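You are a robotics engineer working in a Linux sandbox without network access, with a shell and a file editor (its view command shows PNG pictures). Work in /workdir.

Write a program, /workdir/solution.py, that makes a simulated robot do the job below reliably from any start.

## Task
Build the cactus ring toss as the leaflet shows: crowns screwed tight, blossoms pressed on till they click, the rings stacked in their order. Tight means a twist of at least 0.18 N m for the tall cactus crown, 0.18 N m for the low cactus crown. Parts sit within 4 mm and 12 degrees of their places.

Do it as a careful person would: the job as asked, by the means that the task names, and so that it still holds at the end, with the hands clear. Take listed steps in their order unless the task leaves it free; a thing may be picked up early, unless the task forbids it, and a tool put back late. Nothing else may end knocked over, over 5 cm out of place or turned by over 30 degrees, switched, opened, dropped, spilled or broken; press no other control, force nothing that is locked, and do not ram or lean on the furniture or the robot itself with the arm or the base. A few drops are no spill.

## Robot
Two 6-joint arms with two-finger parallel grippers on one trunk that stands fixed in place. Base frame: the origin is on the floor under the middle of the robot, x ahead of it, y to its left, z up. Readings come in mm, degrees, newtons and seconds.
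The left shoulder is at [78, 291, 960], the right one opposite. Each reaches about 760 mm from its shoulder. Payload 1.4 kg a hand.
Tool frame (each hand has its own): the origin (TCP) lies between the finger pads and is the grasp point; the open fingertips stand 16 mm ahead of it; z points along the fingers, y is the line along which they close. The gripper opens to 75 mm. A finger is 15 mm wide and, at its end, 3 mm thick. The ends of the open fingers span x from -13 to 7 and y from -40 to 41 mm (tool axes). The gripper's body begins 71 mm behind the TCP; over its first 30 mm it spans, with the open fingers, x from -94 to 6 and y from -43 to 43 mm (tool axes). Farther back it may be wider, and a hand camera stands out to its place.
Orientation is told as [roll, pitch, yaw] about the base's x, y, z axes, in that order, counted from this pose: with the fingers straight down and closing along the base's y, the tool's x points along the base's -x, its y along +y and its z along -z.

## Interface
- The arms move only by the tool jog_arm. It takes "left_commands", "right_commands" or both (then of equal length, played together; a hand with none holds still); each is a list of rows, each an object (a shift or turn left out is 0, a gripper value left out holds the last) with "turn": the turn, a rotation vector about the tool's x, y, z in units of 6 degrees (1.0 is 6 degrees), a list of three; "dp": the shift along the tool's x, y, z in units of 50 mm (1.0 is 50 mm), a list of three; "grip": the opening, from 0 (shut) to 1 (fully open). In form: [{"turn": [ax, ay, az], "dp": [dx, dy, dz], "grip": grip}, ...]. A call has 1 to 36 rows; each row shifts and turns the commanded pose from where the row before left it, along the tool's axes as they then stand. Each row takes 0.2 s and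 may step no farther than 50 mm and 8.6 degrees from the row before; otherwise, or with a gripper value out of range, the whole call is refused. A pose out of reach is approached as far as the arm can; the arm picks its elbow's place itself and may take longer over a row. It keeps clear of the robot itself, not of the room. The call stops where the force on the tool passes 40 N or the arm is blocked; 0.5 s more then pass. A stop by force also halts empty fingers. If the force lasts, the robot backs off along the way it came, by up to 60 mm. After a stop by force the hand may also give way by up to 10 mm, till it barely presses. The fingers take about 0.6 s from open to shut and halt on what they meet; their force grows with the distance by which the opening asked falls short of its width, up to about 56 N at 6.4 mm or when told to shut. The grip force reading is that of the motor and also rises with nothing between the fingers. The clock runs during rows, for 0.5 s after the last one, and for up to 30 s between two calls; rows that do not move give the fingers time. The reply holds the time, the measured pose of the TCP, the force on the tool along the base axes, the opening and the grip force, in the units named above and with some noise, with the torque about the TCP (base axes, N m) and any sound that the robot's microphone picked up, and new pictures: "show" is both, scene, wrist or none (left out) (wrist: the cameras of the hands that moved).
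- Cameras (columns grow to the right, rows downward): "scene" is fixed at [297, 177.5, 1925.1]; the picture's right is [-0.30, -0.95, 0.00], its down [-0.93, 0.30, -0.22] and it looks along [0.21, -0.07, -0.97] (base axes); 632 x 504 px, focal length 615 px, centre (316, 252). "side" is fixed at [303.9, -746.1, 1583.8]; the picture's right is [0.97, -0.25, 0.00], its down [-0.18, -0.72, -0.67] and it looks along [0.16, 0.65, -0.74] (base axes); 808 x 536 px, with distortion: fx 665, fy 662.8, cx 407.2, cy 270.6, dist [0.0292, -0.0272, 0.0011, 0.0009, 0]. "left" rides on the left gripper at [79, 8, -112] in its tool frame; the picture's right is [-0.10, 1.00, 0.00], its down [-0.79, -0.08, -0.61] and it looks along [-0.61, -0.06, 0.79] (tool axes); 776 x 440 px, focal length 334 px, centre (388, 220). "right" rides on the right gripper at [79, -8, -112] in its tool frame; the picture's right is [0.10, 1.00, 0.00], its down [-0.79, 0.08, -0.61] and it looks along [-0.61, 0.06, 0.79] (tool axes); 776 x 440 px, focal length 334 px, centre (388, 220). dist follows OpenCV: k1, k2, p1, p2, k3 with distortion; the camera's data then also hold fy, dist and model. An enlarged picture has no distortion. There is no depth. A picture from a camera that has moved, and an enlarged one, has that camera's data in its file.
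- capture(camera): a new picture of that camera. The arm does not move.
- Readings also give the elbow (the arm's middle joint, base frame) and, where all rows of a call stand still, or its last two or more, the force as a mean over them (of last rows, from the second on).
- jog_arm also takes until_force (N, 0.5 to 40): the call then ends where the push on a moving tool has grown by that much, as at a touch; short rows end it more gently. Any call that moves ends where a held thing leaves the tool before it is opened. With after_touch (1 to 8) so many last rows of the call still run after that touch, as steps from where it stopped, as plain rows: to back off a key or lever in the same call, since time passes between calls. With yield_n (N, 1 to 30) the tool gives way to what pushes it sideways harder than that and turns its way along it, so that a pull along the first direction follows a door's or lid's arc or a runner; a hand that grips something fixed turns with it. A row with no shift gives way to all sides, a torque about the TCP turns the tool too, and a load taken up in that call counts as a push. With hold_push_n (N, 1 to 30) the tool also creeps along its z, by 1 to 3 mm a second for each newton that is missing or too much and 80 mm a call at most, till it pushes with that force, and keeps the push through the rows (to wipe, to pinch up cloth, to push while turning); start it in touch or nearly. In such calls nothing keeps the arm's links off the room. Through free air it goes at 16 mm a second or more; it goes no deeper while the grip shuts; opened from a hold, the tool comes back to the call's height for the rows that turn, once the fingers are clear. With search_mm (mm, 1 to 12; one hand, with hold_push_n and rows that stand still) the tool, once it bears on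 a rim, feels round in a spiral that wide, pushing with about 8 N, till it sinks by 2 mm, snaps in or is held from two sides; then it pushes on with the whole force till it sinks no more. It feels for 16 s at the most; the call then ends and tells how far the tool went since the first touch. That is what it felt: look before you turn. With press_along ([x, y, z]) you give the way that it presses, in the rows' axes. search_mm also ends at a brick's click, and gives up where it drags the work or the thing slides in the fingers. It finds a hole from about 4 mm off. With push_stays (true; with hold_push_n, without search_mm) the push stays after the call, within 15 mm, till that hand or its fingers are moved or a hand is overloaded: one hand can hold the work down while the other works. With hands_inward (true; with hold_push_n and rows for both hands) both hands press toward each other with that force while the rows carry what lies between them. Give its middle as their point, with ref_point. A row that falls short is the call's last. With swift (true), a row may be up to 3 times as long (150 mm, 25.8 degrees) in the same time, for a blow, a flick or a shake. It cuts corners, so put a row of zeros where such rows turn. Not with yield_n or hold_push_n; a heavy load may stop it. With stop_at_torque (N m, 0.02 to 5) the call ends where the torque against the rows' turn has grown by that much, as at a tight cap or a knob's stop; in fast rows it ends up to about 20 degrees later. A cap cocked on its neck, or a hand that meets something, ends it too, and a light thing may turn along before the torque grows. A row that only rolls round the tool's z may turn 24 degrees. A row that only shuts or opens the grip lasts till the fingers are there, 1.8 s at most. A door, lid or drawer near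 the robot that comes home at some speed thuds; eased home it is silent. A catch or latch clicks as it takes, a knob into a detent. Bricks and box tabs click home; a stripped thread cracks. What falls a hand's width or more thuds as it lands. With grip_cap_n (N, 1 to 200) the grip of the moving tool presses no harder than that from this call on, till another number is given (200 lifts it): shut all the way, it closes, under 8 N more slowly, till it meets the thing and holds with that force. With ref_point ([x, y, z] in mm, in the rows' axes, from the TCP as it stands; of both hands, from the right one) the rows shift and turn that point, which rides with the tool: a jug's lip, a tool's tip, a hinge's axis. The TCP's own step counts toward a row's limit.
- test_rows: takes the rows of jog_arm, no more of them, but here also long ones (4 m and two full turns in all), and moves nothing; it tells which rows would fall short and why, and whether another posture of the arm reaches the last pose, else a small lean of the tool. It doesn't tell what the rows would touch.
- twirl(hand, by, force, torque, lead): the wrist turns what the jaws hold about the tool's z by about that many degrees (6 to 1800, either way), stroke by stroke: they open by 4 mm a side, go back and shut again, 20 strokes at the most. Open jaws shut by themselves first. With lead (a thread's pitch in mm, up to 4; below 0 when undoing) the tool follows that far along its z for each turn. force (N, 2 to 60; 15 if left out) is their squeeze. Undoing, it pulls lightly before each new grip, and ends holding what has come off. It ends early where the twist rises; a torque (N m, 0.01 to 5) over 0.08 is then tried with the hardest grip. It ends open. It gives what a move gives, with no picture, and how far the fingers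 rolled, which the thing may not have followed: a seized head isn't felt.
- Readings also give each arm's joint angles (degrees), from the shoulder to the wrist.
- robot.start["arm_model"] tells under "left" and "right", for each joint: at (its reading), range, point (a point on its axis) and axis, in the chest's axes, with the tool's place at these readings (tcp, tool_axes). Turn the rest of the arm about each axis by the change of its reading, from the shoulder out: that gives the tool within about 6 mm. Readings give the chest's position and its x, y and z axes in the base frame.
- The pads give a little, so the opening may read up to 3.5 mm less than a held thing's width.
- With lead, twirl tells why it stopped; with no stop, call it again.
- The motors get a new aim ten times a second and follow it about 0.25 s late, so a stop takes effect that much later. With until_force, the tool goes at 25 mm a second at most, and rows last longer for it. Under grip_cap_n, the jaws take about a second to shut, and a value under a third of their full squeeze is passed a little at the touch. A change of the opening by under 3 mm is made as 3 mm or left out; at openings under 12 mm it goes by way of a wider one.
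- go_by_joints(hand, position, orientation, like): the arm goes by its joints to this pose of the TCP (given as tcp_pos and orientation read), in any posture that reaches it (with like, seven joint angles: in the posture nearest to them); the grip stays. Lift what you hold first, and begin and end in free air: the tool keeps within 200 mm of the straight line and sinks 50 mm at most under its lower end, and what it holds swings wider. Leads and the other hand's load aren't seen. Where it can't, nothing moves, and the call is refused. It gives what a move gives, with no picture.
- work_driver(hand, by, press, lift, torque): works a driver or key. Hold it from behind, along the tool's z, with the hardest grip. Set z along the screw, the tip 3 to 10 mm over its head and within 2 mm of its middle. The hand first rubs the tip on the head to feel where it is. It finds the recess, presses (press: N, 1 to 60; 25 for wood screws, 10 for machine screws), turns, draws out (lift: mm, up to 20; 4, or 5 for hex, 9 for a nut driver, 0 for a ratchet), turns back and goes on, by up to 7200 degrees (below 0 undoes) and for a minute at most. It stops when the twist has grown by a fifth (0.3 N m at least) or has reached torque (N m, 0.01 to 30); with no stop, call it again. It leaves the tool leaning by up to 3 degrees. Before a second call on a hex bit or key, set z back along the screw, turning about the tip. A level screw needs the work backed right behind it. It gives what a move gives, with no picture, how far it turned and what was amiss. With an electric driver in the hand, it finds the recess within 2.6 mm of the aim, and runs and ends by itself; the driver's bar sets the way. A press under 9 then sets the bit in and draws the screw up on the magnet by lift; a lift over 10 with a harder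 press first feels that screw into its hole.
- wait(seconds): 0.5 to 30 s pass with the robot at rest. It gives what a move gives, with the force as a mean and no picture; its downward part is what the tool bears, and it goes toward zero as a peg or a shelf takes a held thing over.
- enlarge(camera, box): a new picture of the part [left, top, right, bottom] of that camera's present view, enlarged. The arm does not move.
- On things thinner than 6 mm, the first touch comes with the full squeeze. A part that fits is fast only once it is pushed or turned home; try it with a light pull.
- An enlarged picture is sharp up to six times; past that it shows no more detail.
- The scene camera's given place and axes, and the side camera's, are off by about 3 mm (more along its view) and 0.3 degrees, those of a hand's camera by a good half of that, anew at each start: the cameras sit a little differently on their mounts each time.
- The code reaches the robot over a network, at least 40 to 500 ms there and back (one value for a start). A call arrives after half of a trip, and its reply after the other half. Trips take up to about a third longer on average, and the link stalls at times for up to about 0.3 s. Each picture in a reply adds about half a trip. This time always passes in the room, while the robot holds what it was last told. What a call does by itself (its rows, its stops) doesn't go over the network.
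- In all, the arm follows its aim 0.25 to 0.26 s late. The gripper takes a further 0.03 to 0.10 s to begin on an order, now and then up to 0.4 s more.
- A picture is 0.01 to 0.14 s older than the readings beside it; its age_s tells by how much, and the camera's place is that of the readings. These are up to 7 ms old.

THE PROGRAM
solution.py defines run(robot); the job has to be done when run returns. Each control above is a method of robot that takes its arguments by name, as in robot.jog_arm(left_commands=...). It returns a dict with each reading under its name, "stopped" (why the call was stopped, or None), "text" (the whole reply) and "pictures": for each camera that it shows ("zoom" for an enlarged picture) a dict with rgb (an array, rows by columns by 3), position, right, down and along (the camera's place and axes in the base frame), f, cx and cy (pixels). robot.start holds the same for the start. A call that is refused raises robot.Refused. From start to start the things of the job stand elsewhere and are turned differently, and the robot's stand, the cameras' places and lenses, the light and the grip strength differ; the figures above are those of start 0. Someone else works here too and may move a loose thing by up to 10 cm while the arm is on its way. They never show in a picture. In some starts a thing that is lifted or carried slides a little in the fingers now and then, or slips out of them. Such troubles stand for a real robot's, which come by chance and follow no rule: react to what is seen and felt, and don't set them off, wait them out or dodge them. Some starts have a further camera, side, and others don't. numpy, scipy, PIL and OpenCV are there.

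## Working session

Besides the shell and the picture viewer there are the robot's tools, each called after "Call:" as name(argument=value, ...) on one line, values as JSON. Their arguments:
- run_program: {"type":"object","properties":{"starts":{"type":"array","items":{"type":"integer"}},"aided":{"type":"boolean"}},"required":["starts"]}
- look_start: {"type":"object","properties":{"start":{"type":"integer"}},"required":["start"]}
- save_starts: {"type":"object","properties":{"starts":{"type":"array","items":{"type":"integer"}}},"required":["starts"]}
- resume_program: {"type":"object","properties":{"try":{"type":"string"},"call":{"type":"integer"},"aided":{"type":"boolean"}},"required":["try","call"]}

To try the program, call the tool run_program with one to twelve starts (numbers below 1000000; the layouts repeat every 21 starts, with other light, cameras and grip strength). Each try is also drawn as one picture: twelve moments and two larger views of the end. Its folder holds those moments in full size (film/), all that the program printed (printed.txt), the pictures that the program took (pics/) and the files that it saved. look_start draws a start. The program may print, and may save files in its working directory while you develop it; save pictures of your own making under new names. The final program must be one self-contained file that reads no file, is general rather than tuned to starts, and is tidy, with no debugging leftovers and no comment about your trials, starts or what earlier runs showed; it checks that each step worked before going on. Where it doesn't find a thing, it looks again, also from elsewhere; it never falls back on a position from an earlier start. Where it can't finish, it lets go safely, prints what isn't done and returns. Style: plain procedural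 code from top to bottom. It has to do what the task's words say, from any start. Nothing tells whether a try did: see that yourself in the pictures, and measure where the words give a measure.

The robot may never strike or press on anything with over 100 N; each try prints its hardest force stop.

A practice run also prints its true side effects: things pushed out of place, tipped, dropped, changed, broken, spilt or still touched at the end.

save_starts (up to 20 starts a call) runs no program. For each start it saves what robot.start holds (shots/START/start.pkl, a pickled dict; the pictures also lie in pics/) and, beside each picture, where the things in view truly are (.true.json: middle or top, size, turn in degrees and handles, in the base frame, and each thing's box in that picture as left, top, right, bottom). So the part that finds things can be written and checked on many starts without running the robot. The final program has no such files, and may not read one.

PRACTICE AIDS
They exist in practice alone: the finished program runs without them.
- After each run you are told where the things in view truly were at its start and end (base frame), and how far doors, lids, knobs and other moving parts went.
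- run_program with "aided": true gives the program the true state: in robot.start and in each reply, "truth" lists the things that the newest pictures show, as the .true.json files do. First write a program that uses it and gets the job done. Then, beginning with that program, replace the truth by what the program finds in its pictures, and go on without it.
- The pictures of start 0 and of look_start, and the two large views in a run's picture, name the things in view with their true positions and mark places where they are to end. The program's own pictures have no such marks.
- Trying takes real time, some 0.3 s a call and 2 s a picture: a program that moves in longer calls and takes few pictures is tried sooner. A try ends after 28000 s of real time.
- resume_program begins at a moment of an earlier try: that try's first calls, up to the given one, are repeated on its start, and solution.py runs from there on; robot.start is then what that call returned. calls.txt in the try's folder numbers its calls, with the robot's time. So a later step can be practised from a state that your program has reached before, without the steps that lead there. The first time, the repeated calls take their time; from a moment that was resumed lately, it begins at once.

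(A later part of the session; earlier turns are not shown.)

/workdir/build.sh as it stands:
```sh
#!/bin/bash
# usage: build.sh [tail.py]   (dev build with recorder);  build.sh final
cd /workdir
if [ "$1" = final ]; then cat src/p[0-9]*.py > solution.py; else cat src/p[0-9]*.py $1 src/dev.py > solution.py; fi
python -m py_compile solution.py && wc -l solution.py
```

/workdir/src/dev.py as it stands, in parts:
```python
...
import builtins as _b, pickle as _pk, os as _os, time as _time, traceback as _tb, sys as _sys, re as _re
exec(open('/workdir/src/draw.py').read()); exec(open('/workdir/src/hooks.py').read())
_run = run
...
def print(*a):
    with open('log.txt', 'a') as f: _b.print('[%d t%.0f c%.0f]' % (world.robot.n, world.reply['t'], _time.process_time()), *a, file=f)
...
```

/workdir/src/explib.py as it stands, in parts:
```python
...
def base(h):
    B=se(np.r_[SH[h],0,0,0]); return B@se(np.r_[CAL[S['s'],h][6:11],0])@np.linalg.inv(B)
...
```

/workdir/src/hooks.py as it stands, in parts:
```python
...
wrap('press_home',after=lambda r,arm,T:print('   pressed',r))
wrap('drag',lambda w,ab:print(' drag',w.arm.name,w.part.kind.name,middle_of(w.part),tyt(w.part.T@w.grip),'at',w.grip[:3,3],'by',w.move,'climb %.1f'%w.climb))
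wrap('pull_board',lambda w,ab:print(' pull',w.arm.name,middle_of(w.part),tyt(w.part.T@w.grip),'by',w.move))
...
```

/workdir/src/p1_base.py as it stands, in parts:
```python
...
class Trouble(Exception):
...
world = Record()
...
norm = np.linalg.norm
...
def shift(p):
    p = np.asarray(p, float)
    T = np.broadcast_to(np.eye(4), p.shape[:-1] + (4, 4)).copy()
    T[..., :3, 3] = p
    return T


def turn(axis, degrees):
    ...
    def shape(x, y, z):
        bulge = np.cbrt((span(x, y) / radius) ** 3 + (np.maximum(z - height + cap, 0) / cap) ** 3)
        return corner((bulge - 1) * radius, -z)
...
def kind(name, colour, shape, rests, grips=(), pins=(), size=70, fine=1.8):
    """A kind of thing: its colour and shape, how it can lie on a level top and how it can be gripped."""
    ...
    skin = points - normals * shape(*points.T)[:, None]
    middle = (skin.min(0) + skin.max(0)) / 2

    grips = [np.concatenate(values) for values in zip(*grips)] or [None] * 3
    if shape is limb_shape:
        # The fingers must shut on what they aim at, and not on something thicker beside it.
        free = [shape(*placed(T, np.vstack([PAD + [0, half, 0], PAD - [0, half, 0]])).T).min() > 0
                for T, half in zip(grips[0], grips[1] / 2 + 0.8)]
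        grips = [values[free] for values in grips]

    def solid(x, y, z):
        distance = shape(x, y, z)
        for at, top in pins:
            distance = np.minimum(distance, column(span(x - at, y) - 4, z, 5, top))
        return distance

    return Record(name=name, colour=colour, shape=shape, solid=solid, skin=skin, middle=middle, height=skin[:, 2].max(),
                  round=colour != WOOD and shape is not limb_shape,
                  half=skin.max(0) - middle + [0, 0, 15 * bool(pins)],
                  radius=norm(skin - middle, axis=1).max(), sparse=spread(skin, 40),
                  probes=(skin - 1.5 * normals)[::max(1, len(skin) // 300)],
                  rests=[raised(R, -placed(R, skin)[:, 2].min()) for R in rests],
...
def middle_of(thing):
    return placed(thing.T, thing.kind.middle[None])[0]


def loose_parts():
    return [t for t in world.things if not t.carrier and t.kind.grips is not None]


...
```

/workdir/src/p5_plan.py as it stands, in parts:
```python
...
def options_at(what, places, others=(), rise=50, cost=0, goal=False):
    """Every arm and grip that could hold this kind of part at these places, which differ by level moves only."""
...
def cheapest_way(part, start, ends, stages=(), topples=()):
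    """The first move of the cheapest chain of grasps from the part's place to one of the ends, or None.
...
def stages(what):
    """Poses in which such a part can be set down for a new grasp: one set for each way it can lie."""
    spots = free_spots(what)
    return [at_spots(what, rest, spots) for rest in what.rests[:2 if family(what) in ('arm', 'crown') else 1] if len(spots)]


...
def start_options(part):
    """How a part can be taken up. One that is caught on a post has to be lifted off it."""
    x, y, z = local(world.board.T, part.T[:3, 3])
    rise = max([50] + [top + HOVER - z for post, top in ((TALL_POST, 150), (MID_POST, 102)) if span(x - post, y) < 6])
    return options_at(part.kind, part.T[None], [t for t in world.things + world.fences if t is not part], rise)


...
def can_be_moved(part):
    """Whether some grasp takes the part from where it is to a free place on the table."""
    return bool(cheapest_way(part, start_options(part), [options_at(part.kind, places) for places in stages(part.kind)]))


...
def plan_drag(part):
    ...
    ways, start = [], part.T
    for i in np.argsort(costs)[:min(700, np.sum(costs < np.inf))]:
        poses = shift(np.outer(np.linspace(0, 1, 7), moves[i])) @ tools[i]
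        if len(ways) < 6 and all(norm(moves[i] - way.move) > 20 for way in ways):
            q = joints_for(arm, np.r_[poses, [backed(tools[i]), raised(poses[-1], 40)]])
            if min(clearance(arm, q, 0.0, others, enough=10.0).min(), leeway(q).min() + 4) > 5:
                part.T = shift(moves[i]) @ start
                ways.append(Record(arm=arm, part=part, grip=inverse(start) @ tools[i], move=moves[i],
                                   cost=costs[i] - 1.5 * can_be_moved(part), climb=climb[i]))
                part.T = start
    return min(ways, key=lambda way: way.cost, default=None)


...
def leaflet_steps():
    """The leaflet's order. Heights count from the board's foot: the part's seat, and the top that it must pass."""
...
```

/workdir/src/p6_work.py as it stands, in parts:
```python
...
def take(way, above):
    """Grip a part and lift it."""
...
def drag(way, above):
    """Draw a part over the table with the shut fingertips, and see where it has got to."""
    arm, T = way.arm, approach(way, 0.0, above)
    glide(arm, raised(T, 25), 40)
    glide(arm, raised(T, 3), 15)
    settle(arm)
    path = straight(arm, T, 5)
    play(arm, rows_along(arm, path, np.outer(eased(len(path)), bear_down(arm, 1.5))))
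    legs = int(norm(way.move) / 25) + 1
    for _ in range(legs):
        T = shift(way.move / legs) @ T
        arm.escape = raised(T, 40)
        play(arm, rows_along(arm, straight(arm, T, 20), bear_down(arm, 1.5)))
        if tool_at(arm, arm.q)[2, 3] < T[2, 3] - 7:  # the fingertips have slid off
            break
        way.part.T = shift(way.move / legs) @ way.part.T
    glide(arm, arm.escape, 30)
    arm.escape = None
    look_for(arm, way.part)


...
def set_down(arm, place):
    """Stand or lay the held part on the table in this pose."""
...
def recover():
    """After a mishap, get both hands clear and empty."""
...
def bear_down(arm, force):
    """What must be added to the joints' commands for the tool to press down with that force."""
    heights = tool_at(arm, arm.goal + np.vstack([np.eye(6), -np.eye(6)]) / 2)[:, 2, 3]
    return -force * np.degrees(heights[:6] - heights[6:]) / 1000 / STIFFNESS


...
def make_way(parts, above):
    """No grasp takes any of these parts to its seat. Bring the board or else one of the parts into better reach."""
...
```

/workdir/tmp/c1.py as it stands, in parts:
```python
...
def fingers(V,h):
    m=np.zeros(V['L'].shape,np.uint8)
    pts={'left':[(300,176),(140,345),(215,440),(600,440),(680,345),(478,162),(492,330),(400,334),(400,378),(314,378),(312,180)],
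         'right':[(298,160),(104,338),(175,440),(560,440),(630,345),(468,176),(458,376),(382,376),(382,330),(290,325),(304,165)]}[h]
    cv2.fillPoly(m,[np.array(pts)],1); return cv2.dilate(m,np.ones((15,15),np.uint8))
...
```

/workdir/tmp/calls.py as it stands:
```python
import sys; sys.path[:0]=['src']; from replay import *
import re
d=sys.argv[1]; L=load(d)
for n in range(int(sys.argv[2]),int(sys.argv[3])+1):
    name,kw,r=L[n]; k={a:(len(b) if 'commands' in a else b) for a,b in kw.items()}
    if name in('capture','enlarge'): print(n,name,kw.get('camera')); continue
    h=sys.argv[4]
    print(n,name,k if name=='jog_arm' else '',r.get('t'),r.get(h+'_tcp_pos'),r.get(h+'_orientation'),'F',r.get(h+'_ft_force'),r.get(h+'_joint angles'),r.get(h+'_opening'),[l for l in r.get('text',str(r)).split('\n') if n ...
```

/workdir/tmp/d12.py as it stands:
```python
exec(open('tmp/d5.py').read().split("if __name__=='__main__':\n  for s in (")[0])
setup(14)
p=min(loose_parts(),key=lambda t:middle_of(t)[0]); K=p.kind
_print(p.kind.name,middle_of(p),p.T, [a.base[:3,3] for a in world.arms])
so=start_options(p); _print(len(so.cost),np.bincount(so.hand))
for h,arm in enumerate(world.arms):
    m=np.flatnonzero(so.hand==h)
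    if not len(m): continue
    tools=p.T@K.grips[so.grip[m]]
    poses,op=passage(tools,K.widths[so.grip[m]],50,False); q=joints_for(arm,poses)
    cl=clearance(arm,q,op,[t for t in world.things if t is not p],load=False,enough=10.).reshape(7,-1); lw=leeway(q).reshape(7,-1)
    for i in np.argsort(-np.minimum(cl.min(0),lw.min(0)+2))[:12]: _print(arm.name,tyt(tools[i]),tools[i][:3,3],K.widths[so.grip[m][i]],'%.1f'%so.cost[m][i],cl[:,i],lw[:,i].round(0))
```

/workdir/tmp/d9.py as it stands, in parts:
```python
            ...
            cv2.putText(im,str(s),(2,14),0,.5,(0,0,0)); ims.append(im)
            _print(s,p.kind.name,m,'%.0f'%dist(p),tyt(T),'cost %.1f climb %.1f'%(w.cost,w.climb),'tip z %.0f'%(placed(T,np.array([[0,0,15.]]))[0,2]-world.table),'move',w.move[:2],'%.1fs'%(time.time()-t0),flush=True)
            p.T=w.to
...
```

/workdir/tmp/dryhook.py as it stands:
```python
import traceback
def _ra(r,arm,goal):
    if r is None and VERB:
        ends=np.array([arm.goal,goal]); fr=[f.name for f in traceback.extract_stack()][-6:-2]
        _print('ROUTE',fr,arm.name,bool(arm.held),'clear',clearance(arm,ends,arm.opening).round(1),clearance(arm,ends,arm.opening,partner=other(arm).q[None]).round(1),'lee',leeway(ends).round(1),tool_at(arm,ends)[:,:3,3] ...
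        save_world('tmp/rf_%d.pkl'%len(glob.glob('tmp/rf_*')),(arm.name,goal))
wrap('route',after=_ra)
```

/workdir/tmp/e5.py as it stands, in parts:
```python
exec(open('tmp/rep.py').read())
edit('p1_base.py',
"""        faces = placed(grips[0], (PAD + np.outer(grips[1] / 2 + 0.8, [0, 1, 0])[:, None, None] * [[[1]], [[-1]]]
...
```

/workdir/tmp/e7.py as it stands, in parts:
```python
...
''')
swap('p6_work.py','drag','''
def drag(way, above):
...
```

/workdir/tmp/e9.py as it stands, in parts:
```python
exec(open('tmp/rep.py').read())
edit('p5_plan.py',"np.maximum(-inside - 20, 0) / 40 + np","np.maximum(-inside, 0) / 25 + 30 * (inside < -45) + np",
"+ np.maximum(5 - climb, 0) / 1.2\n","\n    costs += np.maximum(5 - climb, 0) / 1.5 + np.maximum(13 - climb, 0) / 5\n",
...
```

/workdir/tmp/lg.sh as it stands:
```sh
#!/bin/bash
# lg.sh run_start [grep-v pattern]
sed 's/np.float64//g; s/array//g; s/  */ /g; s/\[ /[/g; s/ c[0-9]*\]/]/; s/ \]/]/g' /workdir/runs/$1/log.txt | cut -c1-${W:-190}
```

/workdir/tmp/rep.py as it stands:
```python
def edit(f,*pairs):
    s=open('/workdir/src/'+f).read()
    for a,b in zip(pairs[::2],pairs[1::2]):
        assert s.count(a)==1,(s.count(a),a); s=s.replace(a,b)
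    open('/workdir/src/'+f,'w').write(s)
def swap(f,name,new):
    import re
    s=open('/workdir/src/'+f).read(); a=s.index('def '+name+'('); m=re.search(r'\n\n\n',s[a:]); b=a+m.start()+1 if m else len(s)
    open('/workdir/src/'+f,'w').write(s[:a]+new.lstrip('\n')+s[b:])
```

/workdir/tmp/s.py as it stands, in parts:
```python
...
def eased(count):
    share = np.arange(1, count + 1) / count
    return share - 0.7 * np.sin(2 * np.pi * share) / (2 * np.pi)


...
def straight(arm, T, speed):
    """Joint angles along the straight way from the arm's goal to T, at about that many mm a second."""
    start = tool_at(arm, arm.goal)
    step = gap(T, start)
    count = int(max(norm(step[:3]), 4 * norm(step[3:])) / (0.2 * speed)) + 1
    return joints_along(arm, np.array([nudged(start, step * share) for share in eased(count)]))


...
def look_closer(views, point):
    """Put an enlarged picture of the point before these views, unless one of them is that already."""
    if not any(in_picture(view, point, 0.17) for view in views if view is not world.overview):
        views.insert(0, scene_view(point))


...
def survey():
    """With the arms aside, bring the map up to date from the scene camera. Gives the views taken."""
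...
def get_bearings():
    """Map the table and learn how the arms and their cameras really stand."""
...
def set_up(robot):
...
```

```bash
cd /workdir; ls runs/025_start35 runs/025_start35/film; W=200 tmp/lg.sh 025_start35 | tail -22; ls runs/025_start35/pics | tail -20
```

```text
runs/025_start35:
calls.txt
film
film.png
log.txt
o
pics
printed.txt
rec.pkl
solution.py
w_map.pkl

runs/025_start35/film:
00_0s.png
01_10s.png
02_27s.png
03_33s.png
04_50s.png
05_63s.png
06_75s.png
07_112s.png
08_133s.png
09_143s.png
10_157s.png
11_158s.png
[16 t10] survey 14 things 17 board (([494.3, -128.7]), (-86.8)) [('cactus arm', (0.65))]
[46 t90] BEARINGS table 717.3 (([0.2, 0.2, -0.2, 0.6, 0.1, -1.3]), ([12.6, -3.4, -6.5, 0.1, -1.3, 0.])) (([0.2, 0.3, -1.1, -1.8, -0.5, 1.6]), ([0.9, -6. , -4.7, -0.1, -0.9, 0.]))
[47 t90] survey 1 things 17 board (([504.1, -133.6]), (-86.6)) [('pink blossom', (0.79))]
[47 t90] stuck [('cactus arm', ([221.3, 130.4, 731.2]))]
[48 t90] drag left cactus arm [221.3 130.4 731.2] y162 t15 s-7 at [32.8 -24.5 15.7] by [101.4 -27.2 0.]
[51 t122] fit eyes [-0.4 -1. 0.3 -0.1 0.1 0.1] cactus arm 0.97
[55 t128] SAYS ['heard: thud, thud']
[62 t149] looked for [322.8 103.3 731.2] [(([396. , 113.7, 736.7]), '0.94'), (([297.4, 220.3, 731.5]), '0.93')]
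[64 t156] survey 1 things 16 board (([504.1, -133.6]), (-86.5)) [('pink blossom', (0.79))]
[64 t156] stuck []
[65 t156] survey 1 things 16 board (([504.1, -133.6]), (-86.5)) [('pink blossom', (0.79))]
[65 t156] END rss ['191332', '164664']
053_right.json
053_right.png
056_right.json
056_right.png
058_scene.json
058_scene.png
059_zoom.json
059_zoom.png
063_left.json
063_left.png
071_left.json
071_left.png
074_left.json
074_left.png
076_left.json
076_left.png
079_scene.json
079_scene.png
080_scene.json
080_scene.png
```

```bash
cd /workdir; python -c "
import cv2,numpy as np
a=cv2.imread('runs/025_start35/pics/058_scene.png'); b=cv2.imread('runs/025_start35/pics/063_left.png'); c=cv2.imread('runs/025_start35/film/07_112s.png'); d=cv2.imread('runs/025_start35/film/08_133s.png')
r=lambda i:cv2.resize(i,(int(i.shape[1]*420/i.shape[0]),420))
top=np.hstack([r(a),r(b)]); bot=np.hstack([r(c),r(d)]); w=max(top.shape[1],bot.shape[1])
p=lambda i:np.pad(i,((0,0),(0,w-i.shape[1]),(0,0)))
cv2.imwrite('tmp/a.png',np.vstack([p(top),p(bot)]))"; python tmp/calls.py 025_start35 50 57 left
```

```text
50 jog_arm {'left_commands': 26} 122.1 [232.7, 138.4, 820.6] [-9.1, 13.0, -50.6] F [-2.1, 2.6, 2.1] [40.3, 26.5, 0.0, 114.8, 53.1, 83.4, -10.1] 0.0 []
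51 capture left
52 jog_arm {'left_commands': 6} 124.8 [226.5, 140.5, 774.1] [-9.4, 12.6, -51.1] F [0.2, -0.1, 2.1] [40.6, 32.3, 0.0, 119.2, 42.6, 83.0, -10.3] 0.0 []
53 jog_arm {'left_commands': 6} 126.7 [225.7, 142.2, 760.3] [-9.5, 12.9, -51.0] F [-0.2, -1.0, 1.2] [40.5, 34.7, 0.0, 119.8, 39.9, 83.0, -10.3] 0.0 []
54 jog_arm {'left_commands': 4} 128.2 [226.1, 142.2, 759.1] [-9.5, 13.1, -50.9] F [-3.8, 2.6, 8.0] [40.4, 35.1, 0.0, 119.5, 40.0, 83.1, -10.3] 0.0 []
55 jog_arm {'left_commands': 22} 133.4 [329.8, 114.0, 751.6] [-9.4, 12.3, -51.0] F [-3.8, 2.7, 1.4] [34.0, 51.3, 0.0, 89.1, 54.0, 84.5, -16.6] 0.0 ['heard: thud, thud']
56 jog_arm {'left_commands': 8} 135.7 [328.1, 115.1, 800.0] [-9.6, 12.8, -51.0] F [-1.1, 0.1, -1.8] [34.0, 45.6, 0.0, 87.3, 62.0, 84.5, -16.6] 0.0 []
57 jog_arm {'left_commands': 15} 139.5 [235.6, 187.2, 902.7] [0.3, -26.0, -51.2] F [1.4, -0.8, 0.9] [29.6, -26.9, 0.0, 143.6, 38.8, 80.9, -19.6] 0.0 []
```

View /workdir/tmp/a.png

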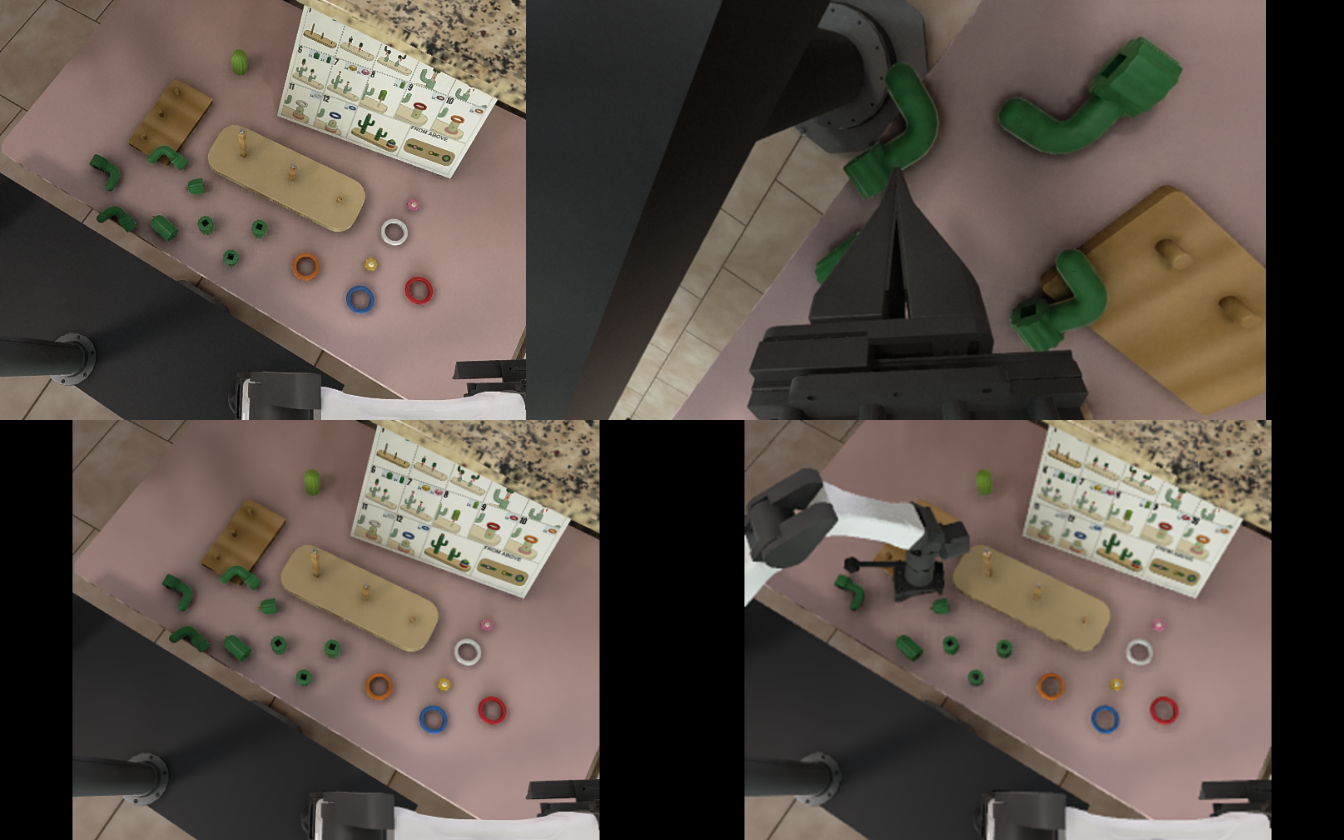

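```bash
cd /workdir; cat > tmp/e.py <<'EOF'
exec(open('tmp/rep.py').read())
edit('p1_base.py',"""        grips = [values[free] for values in grips]
""","""        grips = [values[free] for values in grips]
        # At a pinch the hub's flat faces can be taken askew: the part then turns to suit the fingers.
        poses, widths, drawbacks = (values[grips[1] == 26] for values in grips)
        for lean in shift([0, 0, 7]) @ turn(X, [-14, 14]) @ shift([0, 0, -7]):
            grips = [np.concatenate(pair) for pair in zip(grips, (poses @ lean, widths, drawbacks + 9))]
""")
EOF
python tmp/e.py; timeout 200 python tmp/d12.py | head -40 | cut -c1-150; timeout 250 python tmp/dry.py 14
```

```text
cactus arm [221.3 130.4 731.2] [[  0.3  -0.   -0.9 243.4]
 [  0.9  -0.1   0.3 100.4]
 [ -0.1  -1.   -0.  733.8]
 [  0.    0.    0.    1. ]] [array([ 72.6, 296.6, 953.5]), array([  60.9, -306. ,  955.3])]
274 [139 135]
left y-147 t23 s13 [232.8 103.3 742.2] 26.0 8.0 [10.  10.   9.3 10.  10.  10.  10. ] [26. 27. 27. 29. 26. 26. 26.]
left y-158 t18 s13 [232.5 102.5 742.6] 26.0 8.1 [10.   9.9  6.2 10.  10.   8.9  9.3] [21. 22. 22. 23. 21. 21. 21.]
left y-140 t28 s12 [233.1 104.  741.8] 26.0 8.0 [ 5.9 10.  10.  10.  10.  10.  10. ] [31. 32. 33. 34. 31. 31. 31.]
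left y-147 t23 s13 [232.  101.1 737.7] 26.0 8.2 [ 4.1 10.   9.2 10.  10.  10.  10. ] [25. 26. 27. 28. 26. 26. 26.]
left y-158 t18 s13 [231.9 100.8 737.9] 26.0 8.1 [ 4.  10.   5.8 10.  10.   8.7  8.6] [21. 21. 22. 23. 21. 21. 21.]
left y-140 t28 s12 [232.2 101.4 737.5] 26.0 8.2 [ 3.7 10.  10.  10.  10.  10.  10. ] [30. 31. 32. 33. 30. 30. 30.]
left y-174 t15 s13 [232.2 101.7 742.9] 26.0 8.2 [9.  6.4 3.  7.6 9.3 6.4 6.8] [16. 17. 17. 18. 16. 17. 17.]
left y-174 t15 s13 [231.8 100.4 738. ] 26.0 8.2 [4.5 9.5 2.6 7.1 8.8 6.  6.2] [16. 16. 17. 17. 16. 16. 16.]
left y163 t14 s14 [231.9 100.8 743.1] 26.0 8.4 [ 4.3  3.4 -0.2  3.9  4.6  3.7  4.1] [12. 12. 12. 12. 12. 12. 12.]
left y163 t14 s14 [231.6 100.  738.1] 26.0 8.4 [ 3.9  5.5 -0.5  3.6  4.2  3.5  3.8] [11. 12. 12. 12. 12. 12. 12.]
left y139 t15 s13 [231.6  99.9 743.2] 26.0 8.7 [-0.2  1.1 -3.4  0.1  0.2  0.6  1.5] [7. 7. 7. 7. 7. 7. 7.]
left y139 t15 s13 [231.5  99.7 738.2] 26.0 8.7 [-0.3  1.1 -3.6 -0.   0.   0.4  1.3] [7. 7. 7. 7. 7. 7. 7.]
right y163 t14 s14 [231.9 100.8 743.1] 26.0 7.5 [10. 10. 10. 10. 10. 10. 10.] [29. 27. 24. 18. 26. 24. 21.]
right y139 t15 s13 [231.6  99.9 743.2] 26.0 7.4 [10.  10.   8.9 10.  10.  10.  10. ] [40. 38. 36. 30. 38. 35. 33.]
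right y121 t18 s13 [231.3  99.1 743.2] 26.0 7.4 [10.   8.9  5.7  8.5 10.  10.  10. ] [51. 50. 47. 42. 49. 46. 43.]
right y163 t14 s14 [231.6 100.  738.1] 26.0 7.5 [ 5.6 10.  10.  10.  10.  10.  10. ] [29. 28. 25. 19. 27. 25. 22.]
right y-174 t15 s13 [231.8 100.4 738. ] 26.0 7.6 [ 4.5 10.  10.  10.  10.  10.  10. ] [16. 14. 11.  4. 14. 12.  9.]
right y139 t15 s13 [231.5  99.7 738.2] 26.0 7.4 [ 4.4 10.   8.8 10.  10.  10.  10. ] [41. 39. 36. 31. 39. 36. 34.]
right y-174 t15 s13 [232.2 101.7 742.9] 26.0 7.6 [10. 10. 10. 10. 10. 10. 10.] [15. 13.  9.  2. 13. 10.  7.]
right y121 t18 s13 [231.4  99.3 738.2] 26.0 7.4 [ 3.4 10.   5.7  8.6 10.  10.  10. ] [52. 50. 48. 42. 50. 47. 44.]
right y109 t22 s13 [231.2  98.9 738.1] 26.0 7.4 [ 3.1 10.   2.9  5.  10.   8.6  8.6] [63. 61. 58. 53. 61. 58. 55.]
right y109 t22 s13 [230.9  98.2 743.1] 26.0 7.4 [10.   7.5  2.5  4.8 10.   8.1  8.4] [62. 60. 58. 52. 60. 57. 54.]
right y102 t27 s12 [231.1  98.5 738.1] 26.0 7.4 [ 3.4 10.   0.5  1.6  9.6  6.6  6.2] [71. 71. 69. 64. 71. 68. 65.]
right y102 t27 s12 [230.6  97.3 742.9] 26.0 7.4 [10.   7.3 -0.7  1.2  7.7  5.5  5.8] [71. 71. 68. 63. 71. 68. 64.]
14 * 504  0:l55/54 1:r38/36 2:r39>r30/60 3:r37/60 4:l29/30 5:r14>r30/60 6:r18/72[r36,80] 7:r34/54[r42,30] 8:r47/48 9:r29/30 10:l50>r36/36 11:r18/18v9 12:r17/18 13:r48/48v9 14:r36/36v9 | sim 1601s cpu 37s
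```

```bash
cd /workdir; cat > tmp/e.py <<'EOF'
exec(open('tmp/rep.py').read())
edit('p5_plan.py',"cost=costs[i] - 1.5 * can_be_moved(part), climb=climb[i]))","cost=costs[i] - 1.5 * can_be_moved(part), press=np.clip(3.5 - climb[i] / 2, 0, 1.5)))")
edit('p6_work.py',"np.outer(eased(len(path)), bear_down(arm, 1.5))","np.outer(eased(len(path)), bear_down(arm, way.press))",
"straight(arm, T, 20), bear_down(arm, 1.5))","straight(arm, T, 20), bear_down(arm, way.press))")
edit('hooks.py',"'climb %.1f'%w.climb","'press %.1f'%w.press")
EOF
python tmp/e.py; sed -i "s/cost %.1f climb %.1f'%(w.cost,w.climb)/cost %.1f press %.1f'%(w.cost,w.press)/" tmp/d9.py
cat > src/t_drag.py <<'EOF'


def run(robot):
    set_up(robot)
    steps = leaflet_steps()
    get_bearings()
    for _ in range(7):
        try:
            above = survey()
            dist = lambda t: min(norm((middle_of(t) - a.base[:3, 3])[:2]) for a in world.arms)
            odd = sorted([p for p in loose_parts() if not 260 < dist(p) < 620], key=dist)
            stuck = [p for p in odd if not can_be_moved(p)]
            print('stuck', [(p.kind.name, middle_of(p)) for p in stuck], 'odd', [(p.kind.name, middle_of(p)) for p in odd])
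            if stuck:
                for p in stuck: look_closer(above, middle_of(p))
                make_way(stuck, above)
            elif odd:
                p = odd[-1]; look_closer(above, middle_of(p))
                way = cheapest_way(p, start_options(p), [options_at(p.kind, places) for places in stages(p.kind)])
                take(way, above); set_down(way.arm, way.to)
            else:
                break
        except Trouble as e:
            print('TROUBLE', e); recover()
    survey()
EOF
./build.sh src/t_drag.py
```

```text
2240 solution.py
```

Call:
run_program(starts=[42,43,46,47,48,54,56,57,50])

```text
start 42: the program ran to its end; ended at 411 s after 168 calls; force stops 0; side effects: none; picture: runs/026_start42/film.png
truly, at the start (base frame, mm): game board middle [676.0, 37.0, 795.0], turned 90.0 degrees; long trunk piece middle [446.0, 243.0, 740.0], turned -173.0 degrees; cactus arm middle [799.0, 462.0, 734.0], turned -84.0 degrees; short trunk piece middle [491.0, 64.0, 731.0], turned 107.0 degrees; cactus arm middle [491.0, 256.0, 734.0], turned -90.0 degrees; long trunk piece middle [539.0, -124.0, 740.0], turned 43.0 degrees; cactus arm middle [794.0, 346.0, 734.0], turned -89.0 degrees; barrel cactus middle [463.0, 326.0, 752.0], turned -50.0 degrees; toss ring middle [560.0, -292.0, 725.0], turned 24.0 degrees; toss ring middle [455.0, -96.0, 725.0], turned -5.0 degrees; toss ring middle [654.0, -247.0, 725.0], turned -5.0 degrees; toss ring middle [713.0, -388.0, 725.0], turned -103.0 degrees; tall cactus crown middle [415.0, 74.0, 737.0], turned -10.0 degrees; cactus blossom middle [454.0, -364.0, 727.0], turned -98.0 degrees; low cactus crown middle [558.0, -7.0, 737.0], turned 43.0 degrees; cactus blossom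 middle [419.0, -233.0, 727.0], turned -99.0 degrees
truly, at the end (base frame, mm): game board middle [676.0, 37.0, 795.0], turned 90.0 degrees; long trunk piece middle [446.0, 243.0, 740.0], turned -173.0 degrees; cactus arm middle [808.0, 413.0, 734.0], turned -42.0 degrees; short trunk piece middle [491.0, 64.0, 731.0], turned 107.0 degrees; cactus arm middle [491.0, 256.0, 734.0], turned -90.0 degrees; long trunk piece middle [539.0, -124.0, 740.0], turned 43.0 degrees; cactus arm middle [682.0, 473.0, 734.0], turned -104.0 degrees; barrel cactus middle [463.0, 326.0, 752.0], turned -50.0 degrees; toss ring middle [560.0, -292.0, 725.0], turned 24.0 degrees; toss ring middle [455.0, -96.0, 725.0], turned -5.0 degrees; toss ring middle [654.0, -247.0, 725.0], turned -5.0 degrees; toss ring middle [713.0, -388.0, 725.0], turned -103.0 degrees; tall cactus crown middle [415.0, 74.0, 737.0], turned -10.0 degrees; cactus blossom middle [454.0, -364.0, 727.0], turned -98.0 degrees; low cactus crown middle [558.0, -7.0, 737.0], turned 43.0 degrees; cactus blossom middle [419.0, -233.0, 727.0], turned -99.0 degrees
[168 t410 c125] END  rss ['195436', '180108']

start 43: the program ran to its end; ended at 206 s after 82 calls; force stops 0; side effects: none; picture: runs/026_start43/film.png
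truly, at the start (base frame, mm): game board middle [555.0, 30.0, 795.0], turned -90.0 degrees; long trunk piece middle [438.0, 193.0, 740.0], turned 58.0 degrees; cactus arm middle [702.0, 291.0, 734.0], turned -30.0 degrees; short trunk piece middle [330.0, -116.0, 731.0], turned 122.0 degrees; cactus arm middle [628.0, 395.0, 750.0], turned -67.0 degrees; long trunk piece middle [382.0, -17.0, 740.0], turned -86.0 degrees; cactus arm middle [540.0, 294.0, 746.0], turned -82.0 degrees; barrel cactus middle [294.0, 133.0, 752.0], turned -156.0 degrees; toss ring middle [425.0, -145.0, 725.0], turned -36.0 degrees; toss ring middle [443.0, -285.0, 725.0], turned 12.0 degrees; toss ring middle [592.0, -229.0, 725.0], turned 6.0 degrees; toss ring middle [696.0, -366.0, 725.0], turned 1.0 degrees; tall cactus crown middle [322.0, 249.0, 737.0], turned -63.0 degrees; cactus blossom middle [331.0, 15.0, 727.0], turned 121.0 degrees; low cactus crown middle [397.0, 56.0, 737.0], turned -15.0 degrees; cactus blossom middle [297.0, -33.0, 727.0], turned -16.0 degrees
truly, at the end (base frame, mm): game board middle [555.0, 30.0, 795.0], turned -90.0 degrees; long trunk piece middle [438.0, 193.0, 740.0], turned 58.0 degrees; cactus arm middle [381.0, 150.0, 734.0], turned -85.0 degrees; short trunk piece middle [330.0, -116.0, 731.0], turned 122.0 degrees; cactus arm middle [628.0, 395.0, 750.0], turned -67.0 degrees; long trunk piece middle [382.0, -17.0, 740.0], turned -86.0 degrees; cactus arm middle [540.0, 294.0, 746.0], turned -82.0 degrees; barrel cactus middle [294.0, 133.0, 752.0], turned -156.0 degrees; toss ring middle [425.0, -145.0, 725.0], turned -36.0 degrees; toss ring middle [443.0, -285.0, 725.0], turned 12.0 degrees; toss ring middle [592.0, -229.0,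 725.0], turned 6.0 degrees; toss ring middle [547.0, -321.0, 725.0], turned 1.0 degrees; tall cactus crown middle [322.0, 249.0, 737.0], turned -63.0 degrees; cactus blossom middle [331.0, 15.0, 727.0], turned 121.0 degrees; low cactus crown middle [397.0, 56.0, 737.0], turned -15.0 degrees; cactus blossom middle [297.0, -33.0, 727.0], turned -16.0 degrees
[82 t205 c56] END  rss ['189824', '162452']

start 46: the program ran to its end; ended at 329 s after 140 calls; force stops 0; side effects: none; picture: runs/026_start46/film.png
truly, at the start (base frame, mm): game board middle [685.0, 97.0, 795.0], turned -90.0 degrees; long trunk piece middle [410.0, 356.0, 740.0], turned 7.0 degrees; cactus arm middle [556.0, 371.0, 746.0], turned 157.0 degrees; short trunk piece middle [486.0, 151.0, 731.0], turned -103.0 degrees; cactus arm middle [787.0, 308.0, 734.0], turned 50.0 degrees; long trunk piece middle [500.0, 89.0, 740.0], turned 59.0 degrees; cactus arm middle [534.0, 191.0, 734.0], turned 159.0 degrees; barrel cactus middle [474.0, 18.0, 752.0], turned 77.0 degrees; toss ring middle [743.0, -220.0, 725.0], turned 161.0 degrees; toss ring middle [456.0, -90.0, 725.0], turned -105.0 degrees; toss ring middle [545.0, -300.0, 725.0], turned -18.0 degrees; toss ring middle [586.0, -186.0, 725.0], turned -24.0 degrees; tall cactus crown middle [404.0, 85.0, 737.0], turned -100.0 degrees; cactus blossom middle [417.0, 271.0, 727.0], turned -50.0 degrees; low cactus crown middle [556.0, -102.0, 737.0], turned -17.0 degrees; cactus blossom middle [586.0, -27.0, 727.0], turned 175.0 degrees
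truly, at the end (base frame, mm): game board middle [685.0, 97.0, 795.0], turned -90.0 degrees; long trunk piece middle [410.0, 356.0, 740.0], turned 7.0 degrees; cactus arm middle [548.0, 378.0, 746.0], turned 162.0 degrees; short trunk piece middle [486.0, 151.0, 731.0], turned -103.0 degrees; cactus arm middle [654.0, 298.0, 734.0], turned 54.0 degrees; long trunk piece middle [500.0, 89.0, 740.0], turned 59.0 degrees; cactus arm middle [534.0, 191.0, 734.0], turned 159.0 degrees; barrel cactus middle [474.0, 18.0, 752.0], turned 77.0 degrees; toss ring middle [415.0, 184.0, 725.0], turned -154.0 degrees; toss ring middle [456.0, -90.0, 725.0], turned -105.0 degrees; toss ring middle [545.0, -300.0, 725.0], turned -18.0 degrees; toss ring middle [586.0, -186.0, 725.0], turned -24.0 degrees; tall cactus crown middle [404.0, 85.0, 737.0], turned -100.0 degrees; cactus blossom middle [417.0, 271.0, 727.0], turned -50.0 degrees; low cactus crown middle [556.0, -102.0, 737.0], turned -17.0 degrees; cactus blossom middle [586.0, -27.0, 727.0], turned 175.0 degrees
[140 t327 c82] END  rss ['202224', '181252']

start 47: the program ran to its end; ended at 352 s after 141 calls; force stops 0; side effects: none; picture: runs/026_start47/film.png
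truly, at the start (base frame, mm): game board middle [605.0, -70.0, 795.0], turned -90.0 degrees; long trunk piece middle [455.0, 34.0, 740.0], turned -171.0 degrees; cactus arm middle [765.0, 126.0, 734.0], turned -113.0 degrees; short trunk piece middle [441.0, -21.0, 731.0], turned -174.0 degrees; cactus arm middle [536.0, 230.0, 760.0], turned 4.0 degrees; long trunk piece middle [659.0, -504.0, 740.0], turned 82.0 degrees; cactus arm middle [517.0, 335.0, 734.0], turned 164.0 degrees; barrel cactus middle [428.0, 181.0, 752.0], turned 86.0 degrees; toss ring middle [607.0, -423.0, 725.0], turned -45.0 degrees; toss ring middle [463.0, -344.0, 725.0], turned -11.0 degrees; toss ring middle [621.0, -296.0, 725.0], turned -81.0 degrees; toss ring middle [357.0, -317.0, 725.0], turned 173.0 degrees; tall cactus crown middle [460.0, -107.0, 737.0], turned 149.0 degrees; cactus blossom middle [359.0, -107.0, 727.0], turned 65.0 degrees; low cactus crown middle [458.0, -481.0, 737.0], turned 169.0 degrees; cactus blossom middle [456.0, -203.0, 727.0], turned 85.0 degrees
truly, at the end (base frame, mm): game board middle [605.0, -70.0, 795.0], turned -90.0 degrees; long trunk piece middle [455.0, 34.0, 740.0], turned -171.0 degrees; cactus arm middle [623.0, 357.0, 734.0], turned -122.0 degrees; short trunk piece middle [441.0, -21.0, 731.0], turned -174.0 degrees; cactus arm middle [532.0, 238.0, 760.0], turned 6.0 degrees; long trunk piece middle [434.0, 104.0, 740.0], turned 152.0 degrees; cactus arm middle [517.0, 335.0, 734.0], turned 164.0 degrees; barrel cactus middle [428.0, 181.0, 752.0], turned 86.0 degrees; toss ring middle [607.0, -423.0, 725.0], turned -45.0 degrees; toss ring middle [463.0, -344.0, 725.0], turned -11.0 degrees; toss ring middle [621.0,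 -296.0, 725.0], turned -81.0 degrees; toss ring middle [357.0, -317.0, 725.0], turned 173.0 degrees; tall cactus crown middle [460.0, -107.0, 737.0], turned 149.0 degrees; cactus blossom middle [359.0, -107.0, 727.0], turned 65.0 degrees; low cactus crown middle [458.0, -481.0, 737.0], turned 169.0 degrees; cactus blossom middle [456.0, -203.0, 727.0], turned 85.0 degrees
[141 t351 c89] END  rss ['185732', '166288']

start 48: the program ran to its end; ended at 235 s after 101 calls; force stops 0; side effects: none; picture: runs/026_start48/film.png
truly, at the start (base frame, mm): game board middle [582.0, 58.0, 795.0], turned -90.0 degrees; long trunk piece middle [436.0, 235.0, 740.0], turned -156.0 degrees; cactus arm middle [311.0, 471.0, 734.0], turned -95.0 degrees; short trunk piece middle [417.0, -16.0, 731.0], turned -159.0 degrees; cactus arm middle [334.0, 176.0, 750.0], turned -170.0 degrees; long trunk piece middle [516.0, -160.0, 740.0], turned -97.0 degrees; cactus arm middle [782.0, 414.0, 734.0], turned -37.0 degrees; barrel cactus middle [347.0, 271.0, 752.0], turned -45.0 degrees; toss ring middle [495.0, -279.0, 725.0], turned -83.0 degrees; toss ring middle [382.0, -326.0, 725.0], turned -73.0 degrees; toss ring middle [400.0, -130.0, 725.0], turned 40.0 degrees; toss ring middle [703.0, -247.0, 725.0], turned 77.0 degrees; tall cactus crown middle [453.0, 160.0, 737.0], turned -150.0 degrees; cactus blossom middle [407.0, 82.0, 727.0], turned 112.0 degrees; low cactus crown middle [590.0, -215.0, 737.0], turned -38.0 degrees; cactus blossom middle [444.0, -206.0, 727.0], turned 70.0 degrees
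truly, at the end (base frame, mm): game board middle [582.0, 58.0, 795.0], turned -90.0 degrees; long trunk piece middle [436.0, 235.0, 740.0], turned -156.0 degrees; cactus arm middle [311.0, 471.0, 734.0], turned -95.0 degrees; short trunk piece middle [417.0, -16.0, 731.0], turned -159.0 degrees; cactus arm middle [334.0, 176.0, 750.0], turned -170.0 degrees; long trunk piece middle [516.0, -160.0, 740.0], turned -97.0 degrees; cactus arm middle [606.0, 492.0, 734.0], turned -40.0 degrees; barrel cactus middle [347.0, 271.0, 752.0], turned -45.0 degrees; toss ring middle [495.0, -279.0, 725.0], turned -83.0 degrees; toss ring middle [382.0, -326.0, 725.0], turned -73.0 degrees; toss ring middle [400.0, -130.0, 725.0], turned 40.0 degrees; toss ring middle [335.0, 28.0, 725.0], turned 125.0 degrees; tall cactus crown middle [453.0, 160.0, 737.0], turned -150.0 degrees; cactus blossom middle [407.0, 82.0, 727.0], turned 112.0 degrees; low cactus crown middle [590.0, -215.0, 737.0], turned -38.0 degrees; cactus blossom middle [444.0, -206.0, 727.0], turned 70.0 degrees
[101 t234 c75] END  rss ['188528', '163920']

start 54: the program ran to its end; ended at 481 s after 180 calls; force stops 0; side effects: none; picture: runs/026_start54/film.png
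truly, at the start (base frame, mm): game board middle [513.0, 50.0, 795.0], turned -86.0 degrees; long trunk piece middle [264.0, 85.0, 740.0], turned 81.0 degrees; cactus arm middle [482.0, 489.0, 734.0], turned -28.0 degrees; short trunk piece middle [355.0, 251.0, 731.0], turned -35.0 degrees; cactus arm middle [566.0, 358.0, 763.0], turned -91.0 degrees; long trunk piece middle [273.0, -345.0, 740.0], turned 120.0 degrees; cactus arm middle [724.0, 362.0, 734.0], turned -130.0 degrees; barrel cactus middle [339.0, 131.0, 752.0], turned 76.0 degrees; toss ring middle [424.0, -439.0, 725.0], turned -37.0 degrees; toss ring middle [262.0, -97.0, 725.0], turned 70.0 degrees; toss ring middle [299.0, -200.0, 725.0], turned -30.0 degrees; toss ring middle [591.0, -316.0, 725.0], turned 143.0 degrees; tall cactus crown middle [279.0, 245.0, 737.0], turned 13.0 degrees; cactus blossom middle [335.0, 14.0, 727.0], turned 170.0 degrees; low cactus crown middle [332.0, -87.0, 737.0], turned 178.0 degrees; cactus blossom middle [401.0, 100.0, 727.0], turned 164.0 degrees
truly, at the end (base frame, mm): game board middle [513.0, 50.0, 795.0], turned -86.0 degrees; long trunk piece middle [264.0, 85.0, 740.0], turned 81.0 degrees; cactus arm middle [482.0, 489.0, 734.0], turned -28.0 degrees; short trunk piece middle [355.0, 251.0, 731.0], turned -35.0 degrees; cactus arm middle [566.0, 358.0, 763.0], turned -91.0 degrees; long trunk piece middle [409.0, -96.0, 740.0], turned -144.0 degrees; cactus arm middle [408.0, -180.0, 734.0], turned 117.0 degrees; barrel cactus middle [339.0, 131.0, 752.0], turned 76.0 degrees; toss ring middle [424.0, -439.0, 725.0], turned -37.0 degrees; toss ring middle [262.0, -97.0, 725.0], turned 70.0 degrees; toss ring middle [404.0, -292.0, 725.0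], turned -55.0 degrees; toss ring middle [591.0, -316.0, 725.0], turned 143.0 degrees; tall cactus crown middle [368.0, 353.0, 736.0], turned -84.0 degrees; cactus blossom middle [335.0, 14.0, 727.0], turned 170.0 degrees; low cactus crown middle [332.0, -87.0, 737.0], turned 178.0 degrees; cactus blossom middle [401.0, 100.0, 727.0], turned 164.0 degrees
[180 t479 c107] END  rss ['194404', '177120']

start 56: the program ran to its end; ended at 345 s after 143 calls; force stops 0; side effects: none; picture: runs/026_start56/film.png
truly, at the start (base frame, mm): game board middle [489.0, -131.0, 795.0], turned -87.0 degrees; long trunk piece middle [302.0, -41.0, 740.0], turned 67.0 degrees; cactus arm middle [210.0, 134.0, 734.0], turned 70.0 degrees; short trunk piece middle [271.0, -123.0, 731.0], turned 108.0 degrees; cactus arm middle [384.0, 116.0, 739.0], turned 77.0 degrees; long trunk piece middle [354.0, -144.0, 740.0], turned 10.0 degrees; cactus arm middle [286.0, 224.0, 734.0], turned -83.0 degrees; barrel cactus middle [681.0, 108.0, 752.0], turned -159.0 degrees; toss ring middle [415.0, -498.0, 725.0], turned 41.0 degrees; toss ring middle [338.0, -269.0, 725.0], turned -84.0 degrees; toss ring middle [502.0, -397.0, 725.0], turned -14.0 degrees; toss ring middle [335.0, -401.0, 725.0], turned -142.0 degrees; tall cactus crown middle [253.0, 40.0, 737.0], turned -9.0 degrees; cactus blossom middle [579.0, -405.0, 727.0], turned 6.0 degrees; low cactus crown middle [364.0, 30.0, 737.0], turned -140.0 degrees; cactus blossom middle [412.0, -386.0, 727.0], turned -175.0 degrees
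truly, at the end (base frame, mm): game board middle [489.0, -131.0, 795.0], turned -87.0 degrees; long trunk piece middle [302.0, -41.0, 740.0], turned 67.0 degrees; cactus arm middle [592.0, 43.0, 734.0], turned 71.0 degrees; short trunk piece middle [271.0, -123.0, 731.0], turned 108.0 degrees; cactus arm middle [384.0, 116.0, 739.0], turned 77.0 degrees; long trunk piece middle [354.0, -144.0, 740.0], turned 10.0 degrees; cactus arm middle [294.0, 125.0, 734.0], turned -24.0 degrees; barrel cactus middle [294.0, -195.0, 752.0], turned 133.0 degrees; toss ring middle [415.0, -498.0, 725.0], turned 41.0 degrees; toss ring middle [338.0, -269.0, 725.0], turned -84.0 degrees; toss ring middle [502.0, -397.0, 725.0], turned -14.0 degrees; toss ring middle [335.0, -401.0, 725.0], turned -142.0 degrees; tall cactus crown middle [253.0, 40.0, 737.0], turned -9.0 degrees; cactus blossom middle [579.0, -405.0, 727.0], turned 6.0 degrees; low cactus crown middle [364.0, 30.0, 737.0], turned -140.0 degrees; cactus blossom middle [412.0, -386.0, 727.0], turned -175.0 degrees
[143 t344 c72] END  rss ['190588', '163376']

start 57: the program ran to its end; ended at 263 s after 107 calls; force stops 0; side effects: none; picture: runs/026_start57/film.png
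truly, at the start (base frame, mm): game board middle [555.0, 30.0, 795.0], turned -90.0 degrees; long trunk piece middle [386.0, 46.0, 740.0], turned -73.0 degrees; cactus arm middle [259.0, 307.0, 734.0], turned -59.0 degrees; short trunk piece middle [326.0, 134.0, 731.0], turned 24.0 degrees; cactus arm middle [407.0, 258.0, 748.0], turned 178.0 degrees; long trunk piece middle [744.0, -301.0, 740.0], turned -153.0 degrees; cactus arm middle [409.0, 199.0, 745.0], turned 19.0 degrees; barrel cactus middle [363.0, 322.0, 752.0], turned -7.0 degrees; toss ring middle [569.0, -217.0, 725.0], turned -93.0 degrees; toss ring middle [349.0, -44.0, 725.0], turned -86.0 degrees; toss ring middle [432.0, -381.0, 725.0], turned 54.0 degrees; toss ring middle [580.0, -378.0, 725.0], turned -28.0 degrees; tall cactus crown middle [431.0, -80.0, 737.0], turned 36.0 degrees; cactus blossom middle [362.0, -150.0, 727.0], turned 28.0 degrees; low cactus crown middle [446.0, -230.0, 737.0], turned -90.0 degrees; cactus blossom middle [352.0, -238.0, 727.0], turned -32.0 degrees
truly, at the end (base frame, mm): game board middle [555.0, 30.0, 795.0], turned -90.0 degrees; long trunk piece middle [386.0, 46.0, 740.0], turned -73.0 degrees; cactus arm middle [423.0, 107.0, 734.0], turned -48.0 degrees; short trunk piece middle [326.0, 134.0, 731.0], turned 24.0 degrees; cactus arm middle [407.0, 258.0, 748.0], turned 178.0 degrees; long trunk piece middle [502.0, -310.0, 740.0], turned 57.0 degrees; cactus arm middle [409.0, 199.0, 745.0], turned 19.0 degrees; barrel cactus middle [363.0, 322.0, 752.0], turned -7.0 degrees; toss ring middle [569.0, -217.0, 725.0], turned -93.0 degrees; toss ring middle [349.0, -44.0, 725.0], turned -86.0 degrees; toss ring middle [432.0, -381.0, 725.0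], turned 54.0 degrees; toss ring middle [580.0, -378.0, 725.0], turned -28.0 degrees; tall cactus crown middle [431.0, -80.0, 737.0], turned 36.0 degrees; cactus blossom middle [362.0, -150.0, 727.0], turned 28.0 degrees; low cactus crown middle [446.0, -230.0, 737.0], turned -90.0 degrees; cactus blossom middle [352.0, -238.0, 727.0], turned -32.0 degrees
[107 t262 c80] END  rss ['197656', '187072']

start 50: the program ran to its end; ended at 207 s after 84 calls; force stops 0; side effects: none; picture: runs/026_start50/film.png
truly, at the start (base frame, mm): game board middle [678.0, -100.0, 795.0], turned -91.0 degrees; long trunk piece middle [668.0, 293.0, 740.0], turned 65.0 degrees; cactus arm middle [447.0, 21.0, 734.0], turned -80.0 degrees; short trunk piece middle [407.0, -124.0, 731.0], turned 178.0 degrees; cactus arm middle [690.0, 148.0, 746.0], turned -85.0 degrees; long trunk piece middle [403.0, -14.0, 740.0], turned 172.0 degrees; cactus arm middle [436.0, 233.0, 750.0], turned 141.0 degrees; barrel cactus middle [471.0, 112.0, 752.0], turned -156.0 degrees; toss ring middle [512.0, -458.0, 725.0], turned 2.0 degrees; toss ring middle [550.0, -263.0, 725.0], turned 93.0 degrees; toss ring middle [668.0, -405.0, 725.0], turned 103.0 degrees; toss ring middle [737.0, -512.0, 725.0], turned 51.0 degrees; tall cactus crown middle [536.0, -169.0, 737.0], turned 14.0 degrees; cactus blossom middle [470.0, -174.0, 727.0], turned 170.0 degrees; low cactus crown middle [403.0, 89.0, 737.0], turned 153.0 degrees; cactus blossom middle [509.0, -96.0, 727.0], turned -49.0 degrees
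truly, at the end (base frame, mm): game board middle [678.0, -100.0, 795.0], turned -91.0 degrees; long trunk piece middle [668.0, 293.0, 740.0], turned 65.0 degrees; cactus arm middle [447.0, 21.0, 734.0], turned -80.0 degrees; short trunk piece middle [407.0, -124.0, 731.0], turned 178.0 degrees; cactus arm middle [553.0, 22.0, 734.0], turned -166.0 degrees; long trunk piece middle [403.0, -14.0, 740.0], turned 172.0 degrees; cactus arm middle [436.0, 233.0, 750.0], turned 141.0 degrees; barrel cactus middle [471.0, 112.0, 752.0], turned -156.0 degrees; toss ring middle [512.0, -458.0, 725.0], turned 2.0 degrees; toss ring middle [550.0, -263.0, 725.0], turned 93.0 degrees; toss ring middle [668.0, -405.0, 725.0], turned 103.0 degrees; toss ring middle [642.0, -503.0, 725.0], turned 46.0 degrees; tall cactus crown middle [536.0, -169.0, 737.0], turned 14.0 degrees; cactus blossom middle [470.0, -174.0, 727.0], turned 170.0 degrees; low cactus crown middle [403.0, 89.0, 737.0], turned 153.0 degrees; cactus blossom middle [509.0, -96.0, 727.0], turned -49.0 degrees
[84 t206 c53] END  rss ['202488', '169428']
```

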